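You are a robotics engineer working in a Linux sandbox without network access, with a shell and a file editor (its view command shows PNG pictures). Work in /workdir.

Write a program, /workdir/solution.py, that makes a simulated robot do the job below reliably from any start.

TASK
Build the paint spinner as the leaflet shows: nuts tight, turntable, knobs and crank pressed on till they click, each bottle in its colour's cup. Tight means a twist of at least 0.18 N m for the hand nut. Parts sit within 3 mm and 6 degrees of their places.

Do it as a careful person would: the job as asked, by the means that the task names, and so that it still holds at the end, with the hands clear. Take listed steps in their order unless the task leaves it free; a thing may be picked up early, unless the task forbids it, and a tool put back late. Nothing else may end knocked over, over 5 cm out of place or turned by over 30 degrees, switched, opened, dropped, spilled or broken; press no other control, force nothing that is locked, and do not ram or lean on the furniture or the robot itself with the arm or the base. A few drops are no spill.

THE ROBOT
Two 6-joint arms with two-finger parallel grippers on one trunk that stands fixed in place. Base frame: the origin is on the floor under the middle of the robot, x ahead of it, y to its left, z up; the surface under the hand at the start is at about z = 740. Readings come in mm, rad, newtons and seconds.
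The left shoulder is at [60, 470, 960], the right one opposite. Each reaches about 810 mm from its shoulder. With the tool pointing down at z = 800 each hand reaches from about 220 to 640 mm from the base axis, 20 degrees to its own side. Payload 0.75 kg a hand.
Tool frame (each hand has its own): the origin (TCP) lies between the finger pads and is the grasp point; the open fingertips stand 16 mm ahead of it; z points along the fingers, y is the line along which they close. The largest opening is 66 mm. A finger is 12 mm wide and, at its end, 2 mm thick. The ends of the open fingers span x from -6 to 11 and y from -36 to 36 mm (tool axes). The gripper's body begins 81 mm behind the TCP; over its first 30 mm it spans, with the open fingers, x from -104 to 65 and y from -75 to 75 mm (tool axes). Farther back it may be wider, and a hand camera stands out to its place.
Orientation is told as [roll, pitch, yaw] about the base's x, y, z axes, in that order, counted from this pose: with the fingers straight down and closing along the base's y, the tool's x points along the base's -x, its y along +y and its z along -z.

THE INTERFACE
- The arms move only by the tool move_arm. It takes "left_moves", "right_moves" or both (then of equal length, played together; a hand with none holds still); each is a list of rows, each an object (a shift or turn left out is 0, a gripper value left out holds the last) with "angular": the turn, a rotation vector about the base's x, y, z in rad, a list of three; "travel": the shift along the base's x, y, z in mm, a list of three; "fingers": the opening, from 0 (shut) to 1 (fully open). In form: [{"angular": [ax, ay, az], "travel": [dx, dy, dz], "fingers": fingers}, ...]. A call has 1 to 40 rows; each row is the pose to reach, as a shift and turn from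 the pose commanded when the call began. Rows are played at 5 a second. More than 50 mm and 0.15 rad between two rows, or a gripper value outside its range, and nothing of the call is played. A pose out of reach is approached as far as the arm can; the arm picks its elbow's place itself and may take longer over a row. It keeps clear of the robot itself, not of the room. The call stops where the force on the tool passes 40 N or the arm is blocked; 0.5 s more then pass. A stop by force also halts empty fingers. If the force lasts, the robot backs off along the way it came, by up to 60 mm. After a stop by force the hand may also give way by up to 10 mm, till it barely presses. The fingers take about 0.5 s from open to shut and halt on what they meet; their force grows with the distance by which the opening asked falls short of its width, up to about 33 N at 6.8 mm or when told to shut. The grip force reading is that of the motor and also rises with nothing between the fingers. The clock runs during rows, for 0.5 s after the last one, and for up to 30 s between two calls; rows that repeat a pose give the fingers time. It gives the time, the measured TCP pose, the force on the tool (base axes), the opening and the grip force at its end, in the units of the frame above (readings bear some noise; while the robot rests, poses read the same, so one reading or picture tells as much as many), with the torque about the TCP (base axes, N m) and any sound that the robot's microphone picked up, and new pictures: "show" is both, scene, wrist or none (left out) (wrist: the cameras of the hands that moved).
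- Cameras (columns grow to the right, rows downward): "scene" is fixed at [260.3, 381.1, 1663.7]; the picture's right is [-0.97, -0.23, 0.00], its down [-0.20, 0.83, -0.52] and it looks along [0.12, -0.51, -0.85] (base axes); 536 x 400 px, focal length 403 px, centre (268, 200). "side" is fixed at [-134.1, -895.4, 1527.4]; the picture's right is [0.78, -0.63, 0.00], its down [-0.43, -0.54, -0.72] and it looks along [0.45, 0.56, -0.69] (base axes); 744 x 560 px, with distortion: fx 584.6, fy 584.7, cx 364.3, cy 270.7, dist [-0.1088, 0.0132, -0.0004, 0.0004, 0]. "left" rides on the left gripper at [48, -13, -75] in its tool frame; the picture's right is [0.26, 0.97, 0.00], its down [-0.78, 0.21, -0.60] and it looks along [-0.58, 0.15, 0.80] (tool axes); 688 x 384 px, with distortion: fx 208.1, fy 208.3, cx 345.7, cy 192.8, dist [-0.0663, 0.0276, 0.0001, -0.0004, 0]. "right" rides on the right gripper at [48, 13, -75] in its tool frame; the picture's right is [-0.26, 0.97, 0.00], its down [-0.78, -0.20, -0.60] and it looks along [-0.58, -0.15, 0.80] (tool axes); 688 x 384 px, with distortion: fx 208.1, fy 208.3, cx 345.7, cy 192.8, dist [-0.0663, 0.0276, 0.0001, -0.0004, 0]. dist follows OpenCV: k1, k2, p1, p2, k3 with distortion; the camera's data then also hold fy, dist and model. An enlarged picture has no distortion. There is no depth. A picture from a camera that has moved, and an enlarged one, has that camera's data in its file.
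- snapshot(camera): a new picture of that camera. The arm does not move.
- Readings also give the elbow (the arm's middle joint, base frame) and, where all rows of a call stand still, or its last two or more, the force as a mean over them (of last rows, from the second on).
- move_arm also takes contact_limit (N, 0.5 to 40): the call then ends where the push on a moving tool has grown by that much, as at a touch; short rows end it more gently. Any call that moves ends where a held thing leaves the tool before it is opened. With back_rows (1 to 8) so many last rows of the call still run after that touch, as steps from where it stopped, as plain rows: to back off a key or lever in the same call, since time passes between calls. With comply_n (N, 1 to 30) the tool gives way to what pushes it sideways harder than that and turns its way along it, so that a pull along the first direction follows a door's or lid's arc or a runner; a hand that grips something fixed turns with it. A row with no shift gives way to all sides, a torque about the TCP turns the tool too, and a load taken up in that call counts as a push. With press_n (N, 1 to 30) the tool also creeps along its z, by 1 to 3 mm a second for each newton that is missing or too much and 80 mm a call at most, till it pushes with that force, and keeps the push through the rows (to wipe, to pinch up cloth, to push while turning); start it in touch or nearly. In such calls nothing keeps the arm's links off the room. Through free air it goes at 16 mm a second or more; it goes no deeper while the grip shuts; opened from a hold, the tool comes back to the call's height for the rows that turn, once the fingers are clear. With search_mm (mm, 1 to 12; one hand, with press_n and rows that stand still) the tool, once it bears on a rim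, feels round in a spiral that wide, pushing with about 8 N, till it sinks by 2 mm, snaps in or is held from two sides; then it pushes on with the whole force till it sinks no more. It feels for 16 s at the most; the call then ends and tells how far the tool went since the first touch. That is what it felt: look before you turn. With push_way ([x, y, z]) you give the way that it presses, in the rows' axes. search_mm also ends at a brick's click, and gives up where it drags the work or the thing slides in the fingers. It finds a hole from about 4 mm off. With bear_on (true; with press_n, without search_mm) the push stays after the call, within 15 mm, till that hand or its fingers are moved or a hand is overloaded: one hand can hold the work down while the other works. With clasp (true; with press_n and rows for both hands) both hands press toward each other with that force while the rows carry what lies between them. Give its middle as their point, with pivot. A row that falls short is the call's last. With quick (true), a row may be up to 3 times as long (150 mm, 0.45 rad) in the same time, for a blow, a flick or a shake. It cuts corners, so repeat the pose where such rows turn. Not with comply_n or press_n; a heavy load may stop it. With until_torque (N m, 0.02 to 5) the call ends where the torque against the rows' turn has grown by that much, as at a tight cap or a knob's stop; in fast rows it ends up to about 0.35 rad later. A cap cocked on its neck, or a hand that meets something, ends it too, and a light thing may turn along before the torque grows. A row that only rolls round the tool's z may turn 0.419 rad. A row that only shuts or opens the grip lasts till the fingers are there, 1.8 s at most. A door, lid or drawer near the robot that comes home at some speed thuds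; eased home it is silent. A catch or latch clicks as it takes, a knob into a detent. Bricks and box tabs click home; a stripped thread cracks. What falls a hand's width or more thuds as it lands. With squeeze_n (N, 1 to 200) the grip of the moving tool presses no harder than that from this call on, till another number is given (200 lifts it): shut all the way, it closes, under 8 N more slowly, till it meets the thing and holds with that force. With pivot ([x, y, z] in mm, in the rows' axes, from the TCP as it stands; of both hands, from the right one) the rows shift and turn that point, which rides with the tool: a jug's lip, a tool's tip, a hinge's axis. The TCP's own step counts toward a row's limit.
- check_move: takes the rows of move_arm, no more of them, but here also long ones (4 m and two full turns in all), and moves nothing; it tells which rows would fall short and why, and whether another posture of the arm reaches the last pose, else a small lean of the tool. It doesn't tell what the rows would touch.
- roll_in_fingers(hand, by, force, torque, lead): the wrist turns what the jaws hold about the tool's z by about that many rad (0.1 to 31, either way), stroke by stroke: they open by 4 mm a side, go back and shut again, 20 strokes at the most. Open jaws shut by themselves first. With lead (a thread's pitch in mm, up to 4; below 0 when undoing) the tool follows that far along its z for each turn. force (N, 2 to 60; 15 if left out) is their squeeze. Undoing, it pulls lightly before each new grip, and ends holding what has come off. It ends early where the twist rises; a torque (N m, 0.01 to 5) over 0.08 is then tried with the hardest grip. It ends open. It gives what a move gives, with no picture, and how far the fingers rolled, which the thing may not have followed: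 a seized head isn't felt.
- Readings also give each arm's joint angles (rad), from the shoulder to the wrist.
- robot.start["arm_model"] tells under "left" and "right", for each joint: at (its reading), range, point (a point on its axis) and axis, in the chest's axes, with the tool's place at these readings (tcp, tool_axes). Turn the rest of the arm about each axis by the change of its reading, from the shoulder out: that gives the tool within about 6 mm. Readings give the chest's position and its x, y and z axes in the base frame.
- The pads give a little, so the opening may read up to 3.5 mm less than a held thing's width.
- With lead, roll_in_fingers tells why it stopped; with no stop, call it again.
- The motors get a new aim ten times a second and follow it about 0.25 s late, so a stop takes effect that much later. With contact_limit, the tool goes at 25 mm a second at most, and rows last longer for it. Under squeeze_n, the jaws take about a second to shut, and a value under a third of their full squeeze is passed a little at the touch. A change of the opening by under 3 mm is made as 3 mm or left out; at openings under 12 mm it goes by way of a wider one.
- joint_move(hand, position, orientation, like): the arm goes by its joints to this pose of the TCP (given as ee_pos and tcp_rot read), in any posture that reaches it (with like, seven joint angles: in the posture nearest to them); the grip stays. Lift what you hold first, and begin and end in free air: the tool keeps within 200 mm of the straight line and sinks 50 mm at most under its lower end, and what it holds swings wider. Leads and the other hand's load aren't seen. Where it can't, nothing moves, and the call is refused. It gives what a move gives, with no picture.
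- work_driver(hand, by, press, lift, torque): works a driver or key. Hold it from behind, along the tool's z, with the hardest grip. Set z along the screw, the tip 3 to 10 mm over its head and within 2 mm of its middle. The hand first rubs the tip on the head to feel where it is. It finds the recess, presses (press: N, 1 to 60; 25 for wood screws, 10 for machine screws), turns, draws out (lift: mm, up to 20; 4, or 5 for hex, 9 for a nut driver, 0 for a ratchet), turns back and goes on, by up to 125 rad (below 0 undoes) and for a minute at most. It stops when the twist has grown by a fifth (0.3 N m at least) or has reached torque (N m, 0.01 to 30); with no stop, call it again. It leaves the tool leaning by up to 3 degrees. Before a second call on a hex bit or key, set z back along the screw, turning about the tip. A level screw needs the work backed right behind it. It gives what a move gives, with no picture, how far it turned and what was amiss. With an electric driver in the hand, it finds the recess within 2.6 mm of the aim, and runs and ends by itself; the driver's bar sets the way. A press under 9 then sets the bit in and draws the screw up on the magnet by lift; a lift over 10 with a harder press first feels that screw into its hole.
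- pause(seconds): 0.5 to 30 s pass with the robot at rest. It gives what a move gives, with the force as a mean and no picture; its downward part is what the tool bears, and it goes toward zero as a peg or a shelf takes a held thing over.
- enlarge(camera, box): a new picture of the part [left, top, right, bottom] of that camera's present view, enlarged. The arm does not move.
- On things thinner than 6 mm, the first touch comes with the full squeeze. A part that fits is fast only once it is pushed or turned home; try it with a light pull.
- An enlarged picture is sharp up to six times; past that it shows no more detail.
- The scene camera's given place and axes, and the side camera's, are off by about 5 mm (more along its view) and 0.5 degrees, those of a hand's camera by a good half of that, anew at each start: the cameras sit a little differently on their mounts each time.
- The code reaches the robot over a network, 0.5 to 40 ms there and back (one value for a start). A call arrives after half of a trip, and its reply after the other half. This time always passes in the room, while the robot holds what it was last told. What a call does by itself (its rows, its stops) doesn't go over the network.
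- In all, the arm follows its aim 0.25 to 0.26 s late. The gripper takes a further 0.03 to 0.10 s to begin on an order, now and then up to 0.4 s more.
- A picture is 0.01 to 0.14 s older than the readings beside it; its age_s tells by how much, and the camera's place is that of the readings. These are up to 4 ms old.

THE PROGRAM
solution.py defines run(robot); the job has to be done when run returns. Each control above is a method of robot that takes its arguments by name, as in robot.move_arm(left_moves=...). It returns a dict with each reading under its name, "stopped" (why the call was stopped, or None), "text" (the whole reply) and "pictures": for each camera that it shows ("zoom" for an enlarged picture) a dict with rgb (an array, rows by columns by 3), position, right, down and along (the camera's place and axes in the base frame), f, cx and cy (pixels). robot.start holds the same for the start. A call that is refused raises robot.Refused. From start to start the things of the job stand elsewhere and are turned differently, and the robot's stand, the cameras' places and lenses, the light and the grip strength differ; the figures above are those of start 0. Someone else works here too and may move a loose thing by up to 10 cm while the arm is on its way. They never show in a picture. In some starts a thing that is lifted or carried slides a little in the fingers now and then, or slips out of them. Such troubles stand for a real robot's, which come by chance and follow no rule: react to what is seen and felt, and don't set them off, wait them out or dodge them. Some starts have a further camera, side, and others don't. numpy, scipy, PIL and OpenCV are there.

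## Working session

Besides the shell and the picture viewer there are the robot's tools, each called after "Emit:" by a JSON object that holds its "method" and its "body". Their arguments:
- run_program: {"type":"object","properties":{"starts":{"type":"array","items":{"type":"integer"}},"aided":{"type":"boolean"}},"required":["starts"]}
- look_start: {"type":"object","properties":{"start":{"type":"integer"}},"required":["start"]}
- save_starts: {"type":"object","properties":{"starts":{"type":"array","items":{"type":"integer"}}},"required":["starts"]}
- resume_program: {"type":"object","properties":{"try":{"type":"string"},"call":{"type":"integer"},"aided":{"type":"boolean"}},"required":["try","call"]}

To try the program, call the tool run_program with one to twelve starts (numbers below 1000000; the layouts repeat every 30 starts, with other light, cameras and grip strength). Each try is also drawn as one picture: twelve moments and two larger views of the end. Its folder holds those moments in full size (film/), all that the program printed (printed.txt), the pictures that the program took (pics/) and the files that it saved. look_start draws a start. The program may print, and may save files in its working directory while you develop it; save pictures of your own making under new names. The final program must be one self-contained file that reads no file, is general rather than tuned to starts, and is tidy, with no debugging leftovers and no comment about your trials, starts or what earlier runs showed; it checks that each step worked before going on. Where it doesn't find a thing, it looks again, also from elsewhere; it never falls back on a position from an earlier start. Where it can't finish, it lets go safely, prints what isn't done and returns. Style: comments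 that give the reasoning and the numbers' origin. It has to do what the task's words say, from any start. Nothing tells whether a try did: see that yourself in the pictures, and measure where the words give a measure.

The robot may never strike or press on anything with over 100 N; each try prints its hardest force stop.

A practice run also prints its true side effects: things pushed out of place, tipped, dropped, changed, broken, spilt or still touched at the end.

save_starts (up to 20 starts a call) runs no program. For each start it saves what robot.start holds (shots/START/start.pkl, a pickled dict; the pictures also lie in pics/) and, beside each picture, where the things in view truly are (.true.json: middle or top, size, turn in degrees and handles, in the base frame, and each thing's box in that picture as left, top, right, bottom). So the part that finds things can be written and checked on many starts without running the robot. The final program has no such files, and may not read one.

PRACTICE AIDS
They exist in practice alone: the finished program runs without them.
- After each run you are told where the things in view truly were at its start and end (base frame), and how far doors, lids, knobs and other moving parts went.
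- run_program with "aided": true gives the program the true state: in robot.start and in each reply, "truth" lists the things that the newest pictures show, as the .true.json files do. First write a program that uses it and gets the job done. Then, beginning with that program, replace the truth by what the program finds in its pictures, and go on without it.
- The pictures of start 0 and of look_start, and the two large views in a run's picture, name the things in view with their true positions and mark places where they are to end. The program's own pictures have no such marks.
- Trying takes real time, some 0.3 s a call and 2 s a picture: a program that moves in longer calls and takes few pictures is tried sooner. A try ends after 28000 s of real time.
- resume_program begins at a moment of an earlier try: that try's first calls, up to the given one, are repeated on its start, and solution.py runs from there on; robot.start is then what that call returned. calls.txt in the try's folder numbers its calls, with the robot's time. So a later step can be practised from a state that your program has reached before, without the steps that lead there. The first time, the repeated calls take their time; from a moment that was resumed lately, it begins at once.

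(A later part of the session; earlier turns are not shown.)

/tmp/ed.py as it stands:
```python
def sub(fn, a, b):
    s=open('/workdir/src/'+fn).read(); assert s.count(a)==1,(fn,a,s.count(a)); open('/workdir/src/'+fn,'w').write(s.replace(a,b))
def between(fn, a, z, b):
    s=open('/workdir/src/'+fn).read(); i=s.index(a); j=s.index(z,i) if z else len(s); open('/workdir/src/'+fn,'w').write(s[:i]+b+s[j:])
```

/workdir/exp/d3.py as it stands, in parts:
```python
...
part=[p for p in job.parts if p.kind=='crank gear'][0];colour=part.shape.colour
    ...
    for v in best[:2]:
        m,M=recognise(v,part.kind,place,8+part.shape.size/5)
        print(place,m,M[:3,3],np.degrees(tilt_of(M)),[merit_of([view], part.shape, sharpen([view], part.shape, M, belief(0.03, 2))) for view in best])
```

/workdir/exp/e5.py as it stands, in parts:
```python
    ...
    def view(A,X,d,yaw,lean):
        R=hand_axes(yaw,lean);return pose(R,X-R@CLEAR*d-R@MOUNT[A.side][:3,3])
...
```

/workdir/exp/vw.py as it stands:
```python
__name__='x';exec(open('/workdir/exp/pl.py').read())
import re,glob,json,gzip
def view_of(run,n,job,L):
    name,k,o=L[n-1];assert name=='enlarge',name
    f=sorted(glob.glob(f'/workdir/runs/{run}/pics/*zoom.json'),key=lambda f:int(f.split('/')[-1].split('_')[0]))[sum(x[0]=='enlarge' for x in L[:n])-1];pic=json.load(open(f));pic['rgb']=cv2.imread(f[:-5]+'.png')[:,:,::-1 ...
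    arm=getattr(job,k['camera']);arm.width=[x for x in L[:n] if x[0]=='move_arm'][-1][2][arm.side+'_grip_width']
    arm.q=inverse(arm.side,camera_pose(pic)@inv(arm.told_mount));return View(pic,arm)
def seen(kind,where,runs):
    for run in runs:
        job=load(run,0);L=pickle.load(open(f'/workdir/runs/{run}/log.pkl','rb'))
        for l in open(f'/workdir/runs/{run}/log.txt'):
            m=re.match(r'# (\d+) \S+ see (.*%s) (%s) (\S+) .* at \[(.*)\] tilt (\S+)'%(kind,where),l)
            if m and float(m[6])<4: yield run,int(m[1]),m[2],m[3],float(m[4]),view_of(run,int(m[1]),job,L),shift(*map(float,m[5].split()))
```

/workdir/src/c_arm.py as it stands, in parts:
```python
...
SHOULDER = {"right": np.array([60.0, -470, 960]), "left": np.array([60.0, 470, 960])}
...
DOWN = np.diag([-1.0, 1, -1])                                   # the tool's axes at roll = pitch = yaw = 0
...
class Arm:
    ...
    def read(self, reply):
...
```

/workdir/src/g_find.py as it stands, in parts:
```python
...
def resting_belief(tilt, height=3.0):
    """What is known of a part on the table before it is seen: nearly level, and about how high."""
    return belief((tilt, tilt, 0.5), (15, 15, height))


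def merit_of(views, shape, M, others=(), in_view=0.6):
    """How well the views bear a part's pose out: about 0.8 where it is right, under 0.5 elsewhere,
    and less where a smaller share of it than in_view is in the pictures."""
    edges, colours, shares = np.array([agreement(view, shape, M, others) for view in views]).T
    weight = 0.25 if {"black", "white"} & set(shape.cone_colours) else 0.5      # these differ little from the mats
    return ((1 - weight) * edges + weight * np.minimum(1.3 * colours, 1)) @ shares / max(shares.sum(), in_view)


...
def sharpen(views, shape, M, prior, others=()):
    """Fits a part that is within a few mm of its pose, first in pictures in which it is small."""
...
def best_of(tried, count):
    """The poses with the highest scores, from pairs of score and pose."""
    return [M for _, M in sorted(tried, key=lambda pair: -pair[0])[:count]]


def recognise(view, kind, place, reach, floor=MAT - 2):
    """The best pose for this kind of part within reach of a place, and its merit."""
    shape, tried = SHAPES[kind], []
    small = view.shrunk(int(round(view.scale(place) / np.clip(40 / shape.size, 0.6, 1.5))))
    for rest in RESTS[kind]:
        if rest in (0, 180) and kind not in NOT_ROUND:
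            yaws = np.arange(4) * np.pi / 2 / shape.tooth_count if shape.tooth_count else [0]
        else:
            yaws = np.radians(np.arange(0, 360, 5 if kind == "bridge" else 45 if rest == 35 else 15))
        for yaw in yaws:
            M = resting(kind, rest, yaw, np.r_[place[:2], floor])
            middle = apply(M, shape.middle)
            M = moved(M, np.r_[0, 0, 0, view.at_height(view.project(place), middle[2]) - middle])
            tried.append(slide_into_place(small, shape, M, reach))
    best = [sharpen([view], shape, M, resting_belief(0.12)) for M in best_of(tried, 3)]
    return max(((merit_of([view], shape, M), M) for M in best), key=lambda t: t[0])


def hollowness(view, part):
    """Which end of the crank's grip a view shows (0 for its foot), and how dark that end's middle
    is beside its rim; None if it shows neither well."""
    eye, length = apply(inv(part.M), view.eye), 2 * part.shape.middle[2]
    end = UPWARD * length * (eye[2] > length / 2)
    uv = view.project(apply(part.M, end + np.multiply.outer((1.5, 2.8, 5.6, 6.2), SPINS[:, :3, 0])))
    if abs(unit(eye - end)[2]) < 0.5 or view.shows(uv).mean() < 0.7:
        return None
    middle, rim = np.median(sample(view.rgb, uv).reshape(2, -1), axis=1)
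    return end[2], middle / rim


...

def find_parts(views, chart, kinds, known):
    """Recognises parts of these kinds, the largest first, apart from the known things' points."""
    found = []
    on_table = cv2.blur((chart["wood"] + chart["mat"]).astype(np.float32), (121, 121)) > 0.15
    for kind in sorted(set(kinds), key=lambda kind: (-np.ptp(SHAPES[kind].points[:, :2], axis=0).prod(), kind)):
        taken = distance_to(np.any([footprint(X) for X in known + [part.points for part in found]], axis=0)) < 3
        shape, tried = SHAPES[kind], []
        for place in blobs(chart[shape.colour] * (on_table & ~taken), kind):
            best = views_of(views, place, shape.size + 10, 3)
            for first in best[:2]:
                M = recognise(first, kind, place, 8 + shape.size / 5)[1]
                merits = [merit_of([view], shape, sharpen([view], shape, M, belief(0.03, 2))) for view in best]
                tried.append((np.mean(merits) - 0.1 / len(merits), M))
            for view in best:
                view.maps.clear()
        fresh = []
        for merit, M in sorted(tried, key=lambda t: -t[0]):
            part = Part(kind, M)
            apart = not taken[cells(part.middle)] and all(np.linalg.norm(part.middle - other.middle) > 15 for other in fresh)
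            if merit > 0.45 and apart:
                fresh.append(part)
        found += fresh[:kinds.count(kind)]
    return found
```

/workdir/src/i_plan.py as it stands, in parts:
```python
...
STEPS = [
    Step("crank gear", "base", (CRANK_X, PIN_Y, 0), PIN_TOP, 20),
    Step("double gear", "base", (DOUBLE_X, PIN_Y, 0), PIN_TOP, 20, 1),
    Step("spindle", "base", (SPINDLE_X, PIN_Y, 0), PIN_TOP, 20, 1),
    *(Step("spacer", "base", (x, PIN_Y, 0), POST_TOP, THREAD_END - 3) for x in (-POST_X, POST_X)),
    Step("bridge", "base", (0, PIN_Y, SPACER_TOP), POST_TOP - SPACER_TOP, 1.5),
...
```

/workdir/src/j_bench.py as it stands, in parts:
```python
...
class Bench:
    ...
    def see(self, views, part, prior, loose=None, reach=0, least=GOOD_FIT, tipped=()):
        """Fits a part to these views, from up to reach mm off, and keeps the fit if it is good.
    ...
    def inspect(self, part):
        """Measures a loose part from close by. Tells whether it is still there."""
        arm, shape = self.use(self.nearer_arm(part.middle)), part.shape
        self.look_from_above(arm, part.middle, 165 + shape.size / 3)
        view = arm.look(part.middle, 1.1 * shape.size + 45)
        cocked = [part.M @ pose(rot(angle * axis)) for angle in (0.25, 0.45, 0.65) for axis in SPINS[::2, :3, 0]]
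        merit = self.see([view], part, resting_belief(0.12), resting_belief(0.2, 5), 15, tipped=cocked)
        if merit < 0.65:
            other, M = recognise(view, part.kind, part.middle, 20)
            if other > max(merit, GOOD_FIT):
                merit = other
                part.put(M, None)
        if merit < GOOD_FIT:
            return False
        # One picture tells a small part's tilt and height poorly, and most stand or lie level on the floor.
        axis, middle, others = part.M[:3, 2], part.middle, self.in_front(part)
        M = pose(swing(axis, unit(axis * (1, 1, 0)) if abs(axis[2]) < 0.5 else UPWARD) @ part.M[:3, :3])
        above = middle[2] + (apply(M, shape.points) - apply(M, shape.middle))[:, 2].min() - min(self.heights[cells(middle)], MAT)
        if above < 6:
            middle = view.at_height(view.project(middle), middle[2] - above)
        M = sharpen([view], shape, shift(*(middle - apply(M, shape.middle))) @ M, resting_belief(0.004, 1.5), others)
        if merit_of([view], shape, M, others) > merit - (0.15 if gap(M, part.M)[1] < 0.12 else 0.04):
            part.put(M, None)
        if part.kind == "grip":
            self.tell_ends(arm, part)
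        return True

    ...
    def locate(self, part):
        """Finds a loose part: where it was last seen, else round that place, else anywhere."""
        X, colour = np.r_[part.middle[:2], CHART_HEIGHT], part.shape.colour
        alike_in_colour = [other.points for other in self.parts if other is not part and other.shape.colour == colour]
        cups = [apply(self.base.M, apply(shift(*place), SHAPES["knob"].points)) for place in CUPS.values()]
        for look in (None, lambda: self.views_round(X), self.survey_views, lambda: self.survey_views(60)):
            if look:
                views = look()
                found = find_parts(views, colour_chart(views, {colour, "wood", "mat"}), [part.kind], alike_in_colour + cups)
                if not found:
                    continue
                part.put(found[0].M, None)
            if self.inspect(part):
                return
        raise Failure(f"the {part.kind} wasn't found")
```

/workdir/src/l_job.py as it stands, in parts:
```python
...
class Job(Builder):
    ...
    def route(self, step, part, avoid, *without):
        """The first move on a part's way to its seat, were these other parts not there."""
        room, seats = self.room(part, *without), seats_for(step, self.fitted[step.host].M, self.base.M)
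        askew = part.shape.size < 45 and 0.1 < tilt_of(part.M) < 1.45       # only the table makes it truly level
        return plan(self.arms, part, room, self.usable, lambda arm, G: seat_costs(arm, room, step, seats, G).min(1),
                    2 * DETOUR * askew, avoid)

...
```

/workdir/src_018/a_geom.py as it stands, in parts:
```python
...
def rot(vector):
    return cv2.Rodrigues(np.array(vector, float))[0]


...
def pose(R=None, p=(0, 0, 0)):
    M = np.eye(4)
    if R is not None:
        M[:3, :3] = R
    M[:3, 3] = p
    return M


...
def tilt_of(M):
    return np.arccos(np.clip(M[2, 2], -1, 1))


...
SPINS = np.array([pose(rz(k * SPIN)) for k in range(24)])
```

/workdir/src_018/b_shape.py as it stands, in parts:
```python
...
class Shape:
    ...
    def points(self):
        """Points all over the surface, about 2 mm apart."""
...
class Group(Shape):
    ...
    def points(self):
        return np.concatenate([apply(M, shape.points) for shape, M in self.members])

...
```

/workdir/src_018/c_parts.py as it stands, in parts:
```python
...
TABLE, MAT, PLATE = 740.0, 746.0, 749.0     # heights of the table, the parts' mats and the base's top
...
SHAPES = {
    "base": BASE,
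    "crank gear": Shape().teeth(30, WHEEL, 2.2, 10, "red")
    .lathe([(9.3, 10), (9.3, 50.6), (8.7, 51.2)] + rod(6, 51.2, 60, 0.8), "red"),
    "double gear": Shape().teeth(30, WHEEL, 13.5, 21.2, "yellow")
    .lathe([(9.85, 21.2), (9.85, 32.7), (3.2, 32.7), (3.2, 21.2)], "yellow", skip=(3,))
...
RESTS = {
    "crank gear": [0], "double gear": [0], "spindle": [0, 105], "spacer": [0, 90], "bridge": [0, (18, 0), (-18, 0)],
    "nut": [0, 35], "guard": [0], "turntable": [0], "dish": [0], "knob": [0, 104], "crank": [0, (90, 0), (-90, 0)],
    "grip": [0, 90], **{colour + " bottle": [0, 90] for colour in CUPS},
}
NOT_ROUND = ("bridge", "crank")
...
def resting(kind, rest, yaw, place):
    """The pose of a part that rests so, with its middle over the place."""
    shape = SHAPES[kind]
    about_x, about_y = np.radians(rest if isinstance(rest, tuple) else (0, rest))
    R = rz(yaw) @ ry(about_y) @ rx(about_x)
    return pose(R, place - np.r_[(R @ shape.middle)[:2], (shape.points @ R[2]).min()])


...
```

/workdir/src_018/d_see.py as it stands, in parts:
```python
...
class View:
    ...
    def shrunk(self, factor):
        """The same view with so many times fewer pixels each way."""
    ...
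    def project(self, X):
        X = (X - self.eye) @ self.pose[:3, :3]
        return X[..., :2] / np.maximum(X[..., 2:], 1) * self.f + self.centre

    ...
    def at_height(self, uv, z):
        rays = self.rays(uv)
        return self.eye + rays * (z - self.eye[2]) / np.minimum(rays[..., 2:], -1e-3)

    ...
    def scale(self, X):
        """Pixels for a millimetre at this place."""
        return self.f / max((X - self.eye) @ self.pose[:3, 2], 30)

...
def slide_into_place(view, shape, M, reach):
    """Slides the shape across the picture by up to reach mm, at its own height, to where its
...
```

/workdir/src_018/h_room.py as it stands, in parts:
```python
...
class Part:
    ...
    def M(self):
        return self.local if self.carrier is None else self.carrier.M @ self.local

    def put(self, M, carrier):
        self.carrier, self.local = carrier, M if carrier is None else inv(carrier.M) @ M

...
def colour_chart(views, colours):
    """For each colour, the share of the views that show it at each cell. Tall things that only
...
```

```bash
cd /workdir && rm -rf src_019 && cp -r src src_019 && cat > /tmp/g.py <<'EOF'
exec(open('/workdir/exp/ed.py').read())
between('g_find.py','def recognise(','def hollowness','''def cocked(M):
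    """The poses of a part that lies with one side on something."""
    return [M @ pose(rot(angle * axis)) for angle in (0.25, 0.45, 0.65) for axis in SPINS[::2, :3, 0]]


def recognise(view, kind, place, reach, fallen=False):
    """The merit of the best pose for this kind of part within reach of a place, and that pose."""
    shape, rests = SHAPES[kind], []
    small = view.shrunk(int(round(view.scale(place) / np.clip(40 / shape.size, 0.6, 1.5))))

    def best_fit(poses, prior):
        tried = []
        for R in np.array(poses)[:, :3, :3]:
            middle = view.at_height(view.project(place), MAT - 2 - ((shape.points - shape.middle) @ R[2]).min())
            tried.append(slide_into_place(small, shape, pose(R, middle - R @ shape.middle), reach))
        fits = [sharpen([view], shape, M, prior) for M in best_of(tried, 3)]
        return max(((merit_of([view], shape, M), M) for M in fits), key=lambda t: t[0])

    for rest in RESTS[kind]:
        if rest in (0, 180) and kind not in NOT_ROUND:
            yaws = np.arange(4) * np.pi / 2 / shape.tooth_count if shape.tooth_count else [0]
        else:
            yaws = np.radians(np.arange(0, 360, 5 if kind == "bridge" else 45 if rest == 35 else 15))
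        rests += [resting(kind, rest, yaw, place) for yaw in yaws]
    found = best_fit(rests, resting_belief(0.12))
    if fallen and found[0] < 0.65:
        return max(found, best_fit(cocked(found[1]), resting_belief(0.2, 5)), key=lambda t: t[0])
    return found


''')
sub('g_find.py','''def find_parts(views, chart, kinds, known):
    """Recognises parts of these kinds, the largest first, apart from the known things' points."""''','''def find_parts(views, chart, kinds, known, fallen=False):
    """Recognises parts of these kinds, the largest first, apart from the known things' points.
    Those that may have fallen are also looked for in cocked poses."""''')
sub('g_find.py','M = recognise(first, kind, place, 8 + shape.size / 5)[1]','M = recognise(first, kind, place, 8 + shape.size / 5, fallen)[1]')
sub('j_bench.py','''        cocked = [part.M @ pose(rot(angle * axis)) for angle in (0.25, 0.45, 0.65) for axis in SPINS[::2, :3, 0]]
        merit = self.see([view], part, resting_belief(0.12), resting_belief(0.2, 5), 15, tipped=cocked)''','''        merit = self.see([view], part, resting_belief(0.12), resting_belief(0.2, 5), 15, tipped=cocked(part.M))''')
sub('j_bench.py','''                found = find_parts(views, colour_chart(views, {colour, "wood", "mat"}), [part.kind], alike_in_colour + cups)''','''                chart = colour_chart(views, {colour, "wood", "mat"})
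                found = find_parts(views, chart, [part.kind], alike_in_colour + cups, fallen=True)''')
EOF
python3 /tmp/g.py; grep -n "recognise(" src/*.py; cat exp/pl.py | head -30; sed -i 's/m,M=recognise(v,part.kind,place,8+part.shape.size\/5)/m,M=recognise(v,part.kind,place,8+part.shape.size\/5,True)/' exp/d3.py; cat >> exp/d3.py <<'EOF'
t0=time.process_time()
f=find_parts(views,chart,[part.kind],known,True);print([(p.M[:3,3],np.degrees(tilt_of(p.M))) for p in f],time.process_time()-t0)
EOF
./build.sh exp/dbg.py exp/e7.py; python3 exp/d3.py 2>&1 | head -20
```

```text
src/g_find.py:48:def recognise(view, kind, place, reach, fallen=False):
src/g_find.py:117:                M = recognise(first, kind, place, 8 + shape.size / 5, fallen)[1]
src/j_bench.py:150:            other, M = recognise(view, part.kind, part.middle, 20)
import sys,os,pickle
os.chdir('/tmp');src=open('/workdir/solution.py').read();exec(src)
def load(run,k):
    job=Job.__new__(Job);restore(job,f'/workdir/runs/{run}/ck_{k}.pkl',None);return job
def why(arm,room,poses,opening):
    flat=poses.reshape(-1,4,4);q=arm.joints_for(flat);a=within_range(q);b=within_range(arm.joints_for(raised(flat,LIFT)))
    c=room.clearance(flat[a],hand_points(opening)) if a.any() else np.array([-99])
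    print(arm.side,len(flat),'range',a.sum(),'lift',(a&b).sum(),'clear max',c.max(),'n clear',(c>=0).sum())
    return q,a,c
if __name__=='__main__':
    s=pickle.load(open('/workdir/shots/0/start.pkl','rb'))['arm_model']['right']
    print([j['range'] for j in (s['joints'] if 'joints' in s else [])] or s.keys())
    for run,k,kind in(('015_start11',8,'guard'),('015_start7',11,'dish')):
        job=load(run,k);p=[p for p in job.parts if p.kind==kind][0];room=job.room(p);G,own=holds(kind)
        print(run,p.M[:3,3],np.degrees(tilt_of(p.M)),job.base.M[:3,3])
        step=[s for s in STEPS if s.kind==kind][0];seats=seats_for(step,job.fitted[step.host].M,job.base.M)
        for arm in job.arms:
            why(arm,room,alike(kind,p.M)[None]@G[:,None],opening_for(kind))
            print(' seat',end=' ');why(arm,room,seats[0][None]@G[:,None],opening_for(kind))
        h=room.heights;im=cv2.applyColorMap(np.clip((h-738)*2,0,255).astype(np.uint8),cv2.COLORMAP_TURBO);cv2.circle(im,[int(k) for k in cells(p.M[:3,3])[::-1]],int(p.shape.size/4),(255,255,255),1)
        cv2.imwrite(f'/tmp/{kind}.png',im[::-1,::-1][40:400,100:750])
    cv2.imwrite('/workdir/v/a.jpg',np.vstack([cv2.imread('/tmp/guard.png'),cv2.imread('/tmp/dish.png')]))
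2525 solution.py
[130, 133, 135, 138]
[ 681.41 -248.65  752.  ] 0.47186491213228143 [ 672.9  -243.13  754.52] 6.48338090768364 [np.float64(0.46856252663550846), np.float64(0.3453049428593647), np.float64(0.3669833421549794)]
[ 681.41 -248.65  752.  ] 0.706259799216606 [ 672.38 -245.32  756.34] 16.131425138762012 [np.float64(0.7109293353846553), np.float64(0.7065592193297219), np.float64(0.7205768060865525)]
[(array([ 672.38, -245.32,  756.34]), np.float64(16.131425138762012))] 3.081555015
```

```bash
cd /workdir && cat >> exp/d3.py <<'EOF'
part.put(f[0].M,None);step=STEPS[0]
t0=time.process_time();m=job.route(step,part,[]);print(m and (m.cost,m.arm.side,np.degrees(tilt_of(m.hold@pose(DOWN))),m.stop),time.process_time()-t0)
print(job.base.M[:3,3], [np.linalg.norm((part.middle-s)[:2]) for s in SHOULDER.values()])
EOF
python3 exp/d3.py 2>&1 | tail -8; cat src/a_geom.py | sed -n 1,110p
```

```text
[130, 133, 135, 138]
[ 681.41 -248.65  752.  ] 0.47186491213228143 [ 672.9  -243.13  754.52] 6.48338090768364 [np.float64(0.46856252663550846), np.float64(0.3453049428593647), np.float64(0.3669833421549794)]
[ 681.41 -248.65  752.  ] 0.706259799216606 [ 672.38 -245.32  756.34] 16.131425138762012 [np.float64(0.7109293353846553), np.float64(0.7065592193297219), np.float64(0.7205768060865525)]
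[(array([ 672.38, -245.32,  756.34]), np.float64(16.131425138762012))] 2.6271742209999998
(np.float64(0.8573186757533019), 'right', np.float64(30.00000000000008), None) 0.16449652599999975
[569.59 -98.52 749.  ] [np.float64(650.2791514636085), np.float64(948.7984764112744)]
import copy
from functools import cache, cached_property
from itertools import product
from typing import NamedTuple

import cv2
import numpy as np
from scipy.spatial.transform import Rotation


# ---------------------------------------------------------------------------------------------
# Poses are 4 x 4 matrices in mm. A twist is (turn in rad, shift in mm).
# ---------------------------------------------------------------------------------------------

UPWARD = np.array([0.0, 0.0, 1.0])


def rx(a):
    c, s = np.cos(a), np.sin(a)
    return np.array([[1, 0, 0], [0, c, -s], [0, s, c]])


def ry(a):
    c, s = np.cos(a), np.sin(a)
    return np.array([[c, 0, s], [0, 1, 0], [-s, 0, c]])


def rz(a):
    c, s = np.cos(a), np.sin(a)
    return np.array([[c, -s, 0], [s, c, 0], [0, 0, 1]])


def rot(vector):
    return cv2.Rodrigues(np.array(vector, float))[0]


def rotvec(R):
    return Rotation.from_matrix(R[:3, :3]).as_rotvec()


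def pose(R=None, p=(0, 0, 0)):
    M = np.eye(4)
    if R is not None:
        M[:3, :3] = R
    M[:3, 3] = p
    return M


def shift(x=0.0, y=0.0, z=0.0):
    return pose(None, (x, y, z))


def inv(M):
    return pose(M[:3, :3].T, -M[:3, :3].T @ M[:3, 3])


def apply(M, X):
    return np.asarray(X) @ M[:3, :3].T + M[:3, 3]


def from_twist(d):
    return pose(rot(d[:3]), d[3:])


def to_twist(M):
    return np.r_[rotvec(M), M[:3, 3]]


def adjoint(M):
    """Turns a small twist given in the frame M into the same motion in the parent frame."""
    R, (x, y, z) = M[:3, :3], M[:3, 3]
    A = np.zeros((6, 6))
    A[:3, :3] = A[3:, 3:] = R
    A[3:, :3] = np.array([[0, -z, y], [z, 0, -x], [-y, x, 0]]) @ R
    return A


def unit(v):
    v = np.asarray(v, float)
    return v / np.maximum(np.linalg.norm(v, axis=-1, keepdims=True), 1e-12)


def wrap(a, period=2 * np.pi):
    return (a + period / 2) % period - period / 2


def heading(v):
    return np.arctan2(v[1], v[0])


def swing(a, b):
    """The smallest turn that takes the direction a to b."""
    axis = np.cross(a, b)
    return rot(unit(axis) * np.arctan2(np.linalg.norm(axis), np.dot(a, b)))


def tilt_of(M):
    return np.arccos(np.clip(M[2, 2], -1, 1))


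def raised(M, height):
    return shift(z=height) @ M


def offset(M, d):
    return shift(*d) @ M


SPIN = np.radians(15)
SPINS = np.array([pose(rz(k * SPIN)) for k in range(24)])
```

```bash
cd /workdir && cat exp/d5.py; grep -n "left the tool" runs/019_start{67,71,74}/log.txt | cut -c1-230 | head -12
```

```text
exec(open('/workdir/exp/vw.py').read())
run=sys.argv[1];job=load(run,0);L=pickle.load(open(f'/workdir/runs/{run}/log.pkl','rb'))
T={int(l.split()[0]):l.split()[3] for l in open(f'/workdir/runs/{run}/log.txt') if re.match(r'\d+ \d+s',l)}
for n in range(int(sys.argv[2]),int(sys.argv[3])+1):
    name,k,o=L[n-1]
    if name!='move_arm': continue
    h='left' if 'left_moves' in k else 'right';a=getattr(job,h);a.read(o);r=k[h+'_moves']
    extra=' | '.join(l for l in o['text'].split('\n') if l.strip() and not l.startswith(('t:','left_','right_','chest')))
    print(n,T[n].split('<')[0],len(r),np.round(r[-1]['travel'],1),np.round(np.degrees(r[-1]['angular']),1),a.tool[:3,3].round(1),np.round(a.q*1000).astype(int),a.force.round(),extra[:80])
runs/019_start67/log.txt:379:379 593s r run_down<tighten r40 [-0.8 -0.8 -1.7] p[480.9 -50.7 823.5] F[-1. -0. -1.] M[0.06 0.02 0.  ] w16.8 g0 {'until_torque': 0.12} stopped in row 31 (right hand): the held thing left the tool; the 
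runs/019_start67/log.txt:380:# 379 593s mishap stopped in row 31 (right hand): the held thing left the tool; the commanded pose is now the measured one
runs/019_start67/log.txt:411:405 671s r run_down<tighten r40 [-2.4 -2.5 -5.1] p[485.3 -50.  826.8] F[ 0. -1.  0.] M[-0.02  0.02 -0.02] w14.3 g0 {'until_torque': 0.12} stopped in row 10 (right hand): the held thing left the tool; t
runs/019_start67/log.txt:412:# 405 671s mishap stopped in row 10 (right hand): the held thing left the tool; the commanded pose is now the measured one
runs/019_start67/log.txt:421:413 685s r run_down<tighten r40 [-2.5 -2.6 -5.3] p[483.5 -48.3 827.7] F[-3. -3. -0.] M[ 0.09 -0.06  0.04] w0.7 g0 {'until_torque': 0.12} stopped in row 15 (right hand): the held thing left the tool; th
runs/019_start67/log.txt:422:# 413 685s mishap stopped in row 15 (right hand): the held thing left the tool; the commanded pose is now the measured one
runs/019_start67/log.txt:431:421 702s r run_down<tighten r40 [0.  0.  0.1] p[484.2 -48.2 825.1] F[ 1.  1. -0.] M[ 0.05 -0.05  0.  ] w8.7 g0 {'until_torque': 0.12} stopped in row 22 (right hand): the held thing left the tool; the c
runs/019_start67/log.txt:432:# 421 702s mishap stopped in row 22 (right hand): the held thing left the tool; the commanded pose is now the measured one
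runs/019_start71/log.txt:529:538 957s r run_down<tighten r31 [3.9 7.6 1.4] p[ 540.8 -344.1  813.1] F[ 1. -0. -1.] M[ 0.05 -0.05  0.04] w0.0 g23 {'until_torque': 0.12} stopped in row 31 (right hand): the held thing left the tool; t
runs/019_start71/log.txt:530:# 538 957s mishap stopped in row 31 (right hand): the held thing left the tool; the commanded pose is now the measured one
runs/019_start74/log.txt:506:490 820s r fingers<tighten r1 [0. 0. 0.] p[535.3 -45.2 826.6] F[ 3.  2. -0.] M[0.03 0.   0.02] w0.0 g25  stopped in row 1 (right hand): the held thing left the tool; the commanded pose is now the measu
runs/019_start74/log.txt:507:# 490 820s mishap stopped in row 1 (right hand): the held thing left the tool; the commanded pose is now the measured one
```

```bash
cd /workdir && python3 exp/d5.py 019_start67 364 422 | cut -c1-170 | head -60; python3 exp/d5.py 019_start71 524 539 | cut -c1-170;  python3 exp/d5.py 019_start74 484 491 | cut -c1-170
```

```text
365 approach 1 [-0.1 -0.   0.6] [-0.3  0.3 -0.3] [481.8 -50.4 843.7] [  811  1130   409   -64  1612 -2295] [-6. -6.  0.] right joints allow a turn about the tool's z of: 
366 approach 6 [2.9 2.4 7.5] [ 1.5 -1.6 -0.1] [481.4 -50.8 827.9] [  812  1125   471   -65  1556 -2293] [ 7.  8. -1.] right joints allow a turn about the tool's z of: [5.
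367 tighten 5 [ -2.8  -2.9 -38.9] [-1.6  1.5  0.1] [481.8 -50.9 816.1] [  811  1121   519   -64  1507 -2291] [2. 2. 1.] right joints allow a turn about the tool's z of: [
368 fingers 1 [0. 0. 0.] [0. 0. 0.] [480.2 -51.6 810.9] [  813  1123   532   -67  1499 -2289] [-2. -2.  1.] right joints allow a turn about the tool's z of: [5.236, -0.69
369 run_down 40 [-2.1 -2.2 -4.2] [-5.   4.8 96.1] [479.3 -50.7 803.9] [ 814 1148  505  -63 1510 2306] [2. 2. 3.] right joints allow a turn about the tool's z of: [0.698, 
370 fingers 1 [0. 0. 0.] [0. 0. 0.] [477.8 -51.5 804.1] [ 814 1146  509  -62 1515 2312] [-2. -1.  2.] right joints allow a turn about the tool's z of: [0.698, -5.236]
371 tighten 6 [ 3.9  4.1 47.6] [ 1.7 -1.6 -0.3] [479.1 -50.3 830.6] [ 814 1138  437  -62 1589 2314] [ 7.  8. -1.] right joints allow a turn about the tool's z of: [0.698,
372 swing_to 40 [ 2.7 -0.7  9.6] [  8.3  -1.6 -98.5] [482.8 -50.6 844.1] [  810  1093   480   -63  1561 -2239] [7. 7. 0.] right joints allow a turn about the tool's z of:
373 swing_to 2 [0. 0. 0.] [-0.2  0.   2.4] [482.8 -50.4 846.1] [  810  1095   470   -62  1569 -2285] [ 3.  3. -0.] right joints allow a turn about the tool's z of: [5.236
375 approach 1 [ -4.6  -1.9 -25.4] [-1.8  1.6  0.4] [481.7 -50.8 842.3] [  810  1094   485   -60  1561 -2292] [3. 1. 1.] right joints allow a turn about the tool's z of: 
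376 approach 6 [  1.1   1.1 -12.1] [-0.3 -0.2  0.2] [482.9 -50.8 827.2] [  809  1124   475   -63  1547 -2293] [-6. -5.  0.] right joints allow a turn about the tool's z o
377 tighten 5 [0.5 2.  8.4] [ 1.1 -1.2  0.3] [480.2 -51.7 814.8] [  814  1121   522   -70  1511 -2291] [ 6.  7. -0.] right joints allow a turn about the tool's z of: [5.2
378 fingers 1 [0. 0. 0.] [0. 0. 0.] [480.2 -51.8 813.1] [  814  1122   527   -70  1506 -2291] [ 8.  7. -0.] right joints allow a turn about the tool's z of: [5.236, -0.69
379 run_down 40 [-0.8 -0.8 -1.7] [-7.6  2.2 95.9] [480.9 -50.7 823.5] [ 815 1105  525  -74 1514 1212] [-1. -0. -1.] right joints allow a turn about the tool's z of: [1.74
380 fingers 1 [0. 0. 0.] [0. 0. 0.] [481.  -50.8 823.5] [ 815 1105  525  -74 1514 1211] [-0. -0. -0.] right joints allow a turn about the tool's z of: [1.745, -4.189]
381 tighten 6 [ 1.8  1.9 45.7] [ 1.4 -1.3 -0.4] [481.1 -50.7 850.8] [ 815 1089  467  -74 1583 1209] [-0. -1. -3.] right joints allow a turn about the tool's z of: [1.745,
382 swing_to 33 [ -0.1  -2.6 -36. ] [  12.1   -2.2 -158.7] [482.  -49.4 834.6] [  813  1119   459   -66  1564 -2288] [3. 4. 1.] right joints allow a turn about the tool's
384 approach 4 [ 2.1  1.1 10.3] [ 1.1 -1.3  0.1] [482.1 -50.5 829.2] [  813  1119   479   -69  1548 -2289] [ 5.  5. -1.] right joints allow a turn about the tool's z of: 
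385 tighten 6 [ -3.6  -3.7 -41.3] [-1.8  1.7  0.3] [481.6 -50.7 813.6] [  813  1127   514   -69  1508 -2289] [2. 2. 1.] right joints allow a turn about the tool's z of: [
386 fingers 1 [0. 0. 0.] [0. 0. 0.] [482.1 -52.  811.1] [  811  1129   520   -69  1503 -2293] [-3. -3.  1.] right joints allow a turn about the tool's z of: [5.236, -0.69
387 run_down 40 [-1.  -1.1 -2.1] [-5.1  4.8 96.2] [478.8 -49.9 804.2] [ 815 1145  510  -62 1506 2292] [0. 1. 0.] right joints allow a turn about the tool's z of: [0.698, 
388 fingers 1 [0. 0. 0.] [0. 0. 0.] [478.6 -53.2 804.2] [ 813 1144  512  -66 1516 2302] [-4. -4. -0.] right joints allow a turn about the tool's z of: [0.698, -5.236]
389 tighten 6 [ 2.4  2.5 48. ] [ 1.3 -1.3 -0.4] [480.2 -53.4 831.2] [ 810 1140  430  -65 1601 2302] [ 2.  2. -2.] right joints allow a turn about the tool's z of: [0.698,
390 swing_to 40 [-1.7  3.1  3.4] [  8.1  -2.3 -98. ] [479.7 -51.5 834.4] [  813  1095   508   -66  1545 -2249] [ 5.  5. -1.] right joints allow a turn about the tool's z 
391 swing_to 2 [0.3 0.3 0. ] [-0.1 -0.1  2.4] [479.4 -51.2 834.5] [  813  1094   511   -63  1543 -2301] [ 1.  3. -3.] right joints allow a turn about the tool's z of: [5.
393 approach 4 [ -1.6  -2.1 -30.3] [-1.5  1.3 -0.1] [480.9 -50.  830.1] [  813  1092   528   -64  1516 -2302] [2. 2. 1.] right joints allow a turn about the tool's z of: 
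394 tighten 6 [  1.7   1.  -16.5] [-0.2 -0.  -0.4] [482.  -49.7 811. ] [  813  1131   515   -68  1499 -2286] [-6. -6.  0.] right joints allow a turn about the tool's z of
395 fingers 1 [0. 0. 0.] [0. 0. 0.] [483.7 -51.8 810. ] [  811  1134   512   -73  1501 -2288] [-2. -3.  1.] right joints allow a turn about the tool's z of: [5.236, -0.69
396 run_down 40 [-1.8 -1.9 -3.7] [-6.2  3.8 96.3] [478.5 -47.5 804. ] [ 821 1129  544  -70 1473 2304] [ 6.  7. -0.] right joints allow a turn about the tool's z of: [0.69
397 fingers 1 [0. 0. 0.] [0. 0. 0.] [477.4 -50.5 804. ] [ 819 1125  550  -73 1482 2312] [-1. -1. -0.] right joints allow a turn about the tool's z of: [0.698, -5.236]
398 tighten 6 [ 1.2  1.2 47.9] [ 1.5 -1.4 -0.2] [476.4 -52.3 827.1] [ 819 1103  516  -75 1546 2316] [-0. -0. -2.] right joints allow a turn about the tool's z of: [0.698,
399 swing_to 40 [  1.3  -1.  -12.7] [  5.9  -2.  -98.3] [482.4 -53.2 831. ] [  811  1166   378   -75  1626 -2249] [ 2.  2. -0.] right joints allow a turn about the tool's
400 swing_to 2 [ 0.2 -0.2  0. ] [-0.1  0.1  2.3] [481.3 -54.1 828.4] [  811  1162   395   -73  1620 -2295] [4. 4. 0.] right joints allow a turn about the tool's z of: [5.
402 approach 5 [ 0.7  3.3 10.9] [ 1.5 -1.5  0.2] [482.  -52.3 830.4] [  813  1133   447   -76  1579 -2292] [ 7.  8. -0.] right joints allow a turn about the tool's z of: 
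403 tighten 6 [  1.6   0.2 -17.1] [ 0.9 -0.2  0.1] [481.2 -50.8 812.7] [  813  1121   529   -68  1497 -2293] [ 7.  8. -1.] right joints allow a turn about the tool's z of
404 fingers 1 [0. 0. 0.] [0. 0. 0.] [481.6 -51.8 813.4] [  812  1112   545   -70  1488 -2294] [ 1.  2. -1.] right joints allow a turn about the tool's z of: [5.236, -0.69
405 run_down 40 [-2.4 -2.5 -5.1] [-7.7  2.  96.2] [485.3 -50.  826.8] [  810  1113   498   -72  1518 -1292] [ 0. -1.  0.] right joints allow a turn about the tool's z of:
406 fingers 1 [0. 0. 0.] [0. 0. 0.] [485.3 -50.  828.2] [  810  1112   495   -72  1522 -1292] [-2. -3. -0.] right joints allow a turn about the tool's z of: [4.363, -1.74
407 tighten 6 [ 0.9  0.9 46.8] [ 1.4 -1.3 -0.3] [484.9 -50.2 854.6] [  811  1079   472   -74  1567 -1294] [ 3.  4. -2.] right joints allow a turn about the tool's z of: [
408 swing_to 12 [ -8.5  -4.2 -44.3] [-7.4  4.1 57.5] [479.1 -52.9 834.6] [  814  1113   472   -71  1578 -2288] [3. 2. 1.] right joints allow a turn about the tool's z of:
410 approach 4 [  2.1  -0.2 -12.8] [ 0.2 -0.2 -0. ] [481.  -50.9 826.9] [  814  1122   481   -69  1550 -2291] [-1. -0.  2.] right joints allow a turn about the tool's z o
411 tighten 6 [ 4.3  4.1 10. ] [ 2.  -1.9 -0.3] [480.8 -51.  812.9] [  815  1111   549   -72  1484 -2288] [ 7.  7. -1.] right joints allow a turn about the tool's z of: [
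412 fingers 1 [0. 0. 0.] [0. 0. 0.] [480.8 -51.4 811.7] [  815  1105   566   -75  1472 -2283] [ 5.  5. -1.] right joints allow a turn about the tool's z of: [5.236, -0.69
413 run_down 40 [-2.5 -2.6 -5.3] [-7.9  1.8 95.9] [483.5 -48.3 827.7] [ 812 1107  507  -64 1514 -663] [-3. -3. -0.] right joints allow a turn about the tool's z of: [3.66
414 fingers 1 [0. 0. 0.] [0. 0. 0.] [483.5 -48.3 827.7] [ 812 1107  507  -64 1514 -663] [-3. -3. -0.] right joints allow a turn about the tool's z of: [3.665, -2.269]
415 tighten 6 [ 1.3  1.4 45.6] [ 1.4 -1.3 -0.3] [482.2 -49.8 851.1] [ 812 1077  489  -65 1561 -662] [-1. -1. -2.] right joints allow a turn about the tool's z of: [3.665,
416 swing_to 17 [ -3.8  -3.  -38.7] [-9.5  2.9 93.1] [482.5 -50.1 839.1] [  813  1126   432   -69  1589 -2288] [3. 3. 2.] right joints allow a turn about the tool's z of:
418 approach 5 [  1.1  -2.5 -13.7] [-0.4  0.4  0. ] [482.6 -49.7 832.2] [  813  1135   436   -68  1577 -2291] [-1. -0.  1.] right joints allow a turn about the tool's z o
419 tighten 6 [3.2 2.9 5.4] [ 1.8 -1.7  0.3] [481.4 -51.9 808.7] [  811  1128   529   -67  1495 -2291] [ 6.  7. -1.] right joints allow a turn about the tool's z of: [5.2
420 fingers 1 [0. 0. 0.] [0. 0. 0.] [481.2 -51.4 808.8] [  812  1128   528   -68  1495 -2293] [ 1.  2. -2.] right joints allow a turn about the tool's z of: [5.236, -0.69
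421 run_down 40 [0.  0.  0.1] [-7.6  1.5 96. ] [484.2 -48.2 825.1] [ 814 1121  488  -71 1521   72] [ 1.  1. -0.] right joints allow a turn about the tool's z of: [2.967, 
422 fingers 1 [0. 0. 0.] [0. 0. 0.] [484.3 -48.1 825.1] [ 814 1122  487  -71 1522   72] [-1. -2. -0.] right joints allow a turn about the tool's z of: [2.967, -3.142]
524 approach 1 [ 8.9  3.4 29.3] [ 0.5 -2.8  0.4] [ 532.7 -353.7  834.6] [  133   556  1580   402   925 -1478] [-2. -1. -4.] right joints allow a turn about the tool's z o
525 approach 4 [ -6.   -3.4 -29.1] [-0.2  2.  -0.3] [ 535.8 -353.3  829.6] [  134   565  1585   411   894 -1496] [1. 0. 2.] right joints allow a turn about the tool's z o
526 tighten 6 [ -2.1  -1.1 -18.2] [-0.   0.6 -0.2] [ 533.5 -354.8  811.7] [  132   594  1603   422   856 -1514] [ 1. -0.  1.] right joints allow a turn about the tool's z
527 fingers 1 [0. 0. 0.] [0. 0. 0.] [ 532.7 -354.9  810.5] [  129   598  1601   431   863 -1526] [-2. -0.  2.] right joints allow a turn about the tool's z of: [4.538, -1
528 run_down 31 [4.3 7.9 2. ] [ -3.2   0.3 155.2] [ 536.7 -345.4  809.5] [ 357  872 1073 -201 1474 2587] [-1. -1. -0.] right joints allow a turn about the tool's z of: [0
529 fingers 1 [0. 0. 0.] [0. 0. 0.] [ 535.1 -347.5  809.7] [ 353  874 1072 -198 1485 2593] [-4. -1.  1.] right joints allow a turn about the tool's z of: [0.349, -5.585]
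530 tighten 6 [ 3.6  1.2 45.3] [ 0.7 -2.2 -0.2] [ 533.  -349.2  831.6] [ 351  837 1067 -198 1532 2593] [-1. -0. -3.] right joints allow a turn about the tool's z of: [0.3
531 swing_to 37 [-2.2 -7.4  0.3] [   8.1    0.9 -154.3] [ 534.6 -354.   838.1] [  132   557  1564   398   943 -1481] [ 6.  2. -1.] right joints allow a turn about the too
533 approach 5 [ -4.1  -0.2 -27.5] [-0.1  2.  -0.1] [ 534.8 -353.9  831.1] [  131   572  1564   404   933 -1490] [-0.  0.  1.] right joints allow a turn about the tool's 
534 approach 1 [ 2.2  1.4 24.7] [ 0.3 -2.9 -0.7] [ 533.1 -353.9  836.8] [  132   547  1589   407   914 -1483] [ 6.  0. -1.] right joints allow a turn about the tool's z o
535 approach 5 [ -3.5  -2.4 -27.4] [-0.2  2.1 -0.1] [ 533.5 -354.   828.1] [  133   563  1594   411   892 -1490] [-0. -0.  1.] right joints allow a turn about the tool's 
536 tighten 6 [ -0.2  -0.3 -16.6] [0.1 0.2 0.2] [ 533.8 -355.3  812.8] [  128   594  1600   429   863 -1520] [1. 1. 2.] right joints allow a turn about the tool's z of: [
537 fingers 1 [0. 0. 0.] [0. 0. 0.] [ 532.6 -355.6  811. ] [  128   595  1605   428   860 -1521] [ 0. -0.  4.] right joints allow a turn about the tool's z of: [4.538, -1
538 run_down 31 [3.9 7.6 1.4] [ -3.3  -0.1 155. ] [ 540.8 -344.1  813.1] [ 354  867 1066 -194 1466 2591] [ 1. -0. -1.] right joints allow a turn about the tool's z of: [0
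539 fingers 1 [0. 0. 0.] [0. 0. 0.] [ 540.8 -343.8  813.1] [ 354  868 1065 -194 1466 2591] [ 0. -0. -1.] right joints allow a turn about the tool's z of: [0.349, -5.585]
484 swing_to 20 [ -1.6  -9.  -30.1] [-6.8 -0.7 94.9] [533.2 -44.5 839.2] [ 657 1101  523  265 1304 -937] [-8. -6. -0.] right joints allow a turn about the tool's z of: [4
486 approach 5 [ -1.6  -1.5 -14.7] [-0.3  0.4 -0.1] [531.6 -46.3 823.5] [ 657 1108  559  267 1272 -950] [3. 2. 1.] right joints allow a turn about the tool's z of: [4.014
487 approach 2 [ 6.8  4.2 48.6] [ 2.3 -2.3 -0.4] [535.6 -44.  847.5] [ 652 1097  508  276 1313 -945] [ 7.  6. -1.] right joints allow a turn about the tool's z of: [3.84,
488 approach 7 [ -6.8  -3.2 -49.8] [-2.5  2.8 -0.2] [533.8 -45.6 822.6] [ 654 1139  500  269 1305 -932] [-3. -2.  0.] right joints allow a turn about the tool's z of: [3.
489 tighten 4 [ 6.1  2.1 19.5] [ 2.2 -2.4 -0.3] [534.  -45.9 819.7] [ 654 1108  576  273 1244 -941] [ 6.  5. -1.] right joints allow a turn about the tool's z of: [4.014,
490 fingers 1 [0. 0. 0.] [0. 0. 0.] [535.3 -45.2 826.6] [ 652 1088  595  281 1230 -948] [ 3.  2. -0.] right joints allow a turn about the tool's z of: [4.014, -2.094] | s
491 fingers 1 [0. 0. 0.] [0. 0. 0.] [535.4 -45.2 826.7] [ 652 1089  593  281 1230 -947] [-0.  0. -0.] right joints allow a turn about the tool's z of: [4.014, -2.094]
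```

```bash
cd /workdir && cat exp/d10.py; ls runs | grep -E "^01[6-9]_start" | tr '\n' ' '
```

```text
exec(open('/workdir/exp/vw.py').read())
for run,ck in (('019_start143',5),('019_start126',7),('019_start78',7),('019_start63',7),('019_start67',6),('019_start92',7)):
    job=load(run,ck);st=job.steps()
    if ck==5:
        b=job.choose(st[5]);b.put(job.base.M@shift(*st[5].seat),job.base);ck=7
    step=st[ck];nut=job.choose(step);seat=job.base.M@shift(*step.seat)
    G, own = holds("nut");G, room = raised(G, 2.5) @ shift(x=1), job.room(nut);arm=job.right
    turns = np.array([pose(rz(a)) for a in np.radians(range(0, 360, 5))]);poses = (seat @ turns)[None] @ G[:, None]
    e=effort(arm, room, poses, opening_for("nut"), 40);q=arm.joints_for(poses.reshape(-1,4,4)).reshape(len(G),-1,6)
    print(run,'reach %.0f'%np.linalg.norm((seat[:3,3]-SHOULDER['right'])[:2]));seen_=set()
    for k in range(len(G)):
        lean=round(np.degrees(np.arctan2(G[k,0,2],-G[k,2,2])))
        a=[int(longest_run(g&(q[k,:,4]>.4))[1]-1)*5 for g in (e[k]<4.5,(e[k]<4.5)&(q[k,:,1]<1.16),e[k]<2.5,e[k]<1.5)]
        if a[0]>0 and lean not in seen_: seen_.add(lean);print('  ',lean,'own %.1f'%own[k],a,'minq1 %.2f'%q[k,:,1].min(),'q4 %.2f'%q[k,q[k,:,1].argmin(),4])
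016_start32 016_start33 016_start36 016_start37 016_start39 016_start41 016_start44 016_start48 016_start50 016_start51 016_start53 016_start58 017_start31 017_start34 017_start35 017_start38 017_start40 017_start42 017_start43 017_start45 017_start46 017_start47 017_start49 017_start52 018_start54 018_start55 018_start56 018_start57 018_start59 018_start62 018_start66 018_start69 018_start70 018_start80 018_start81 018_start83 019_start113 019_start126 019_start143 019_start63 019_start67 019_start71 019_start74 019_start78 019_start82 019_start88 019_start92 019_start96 
```

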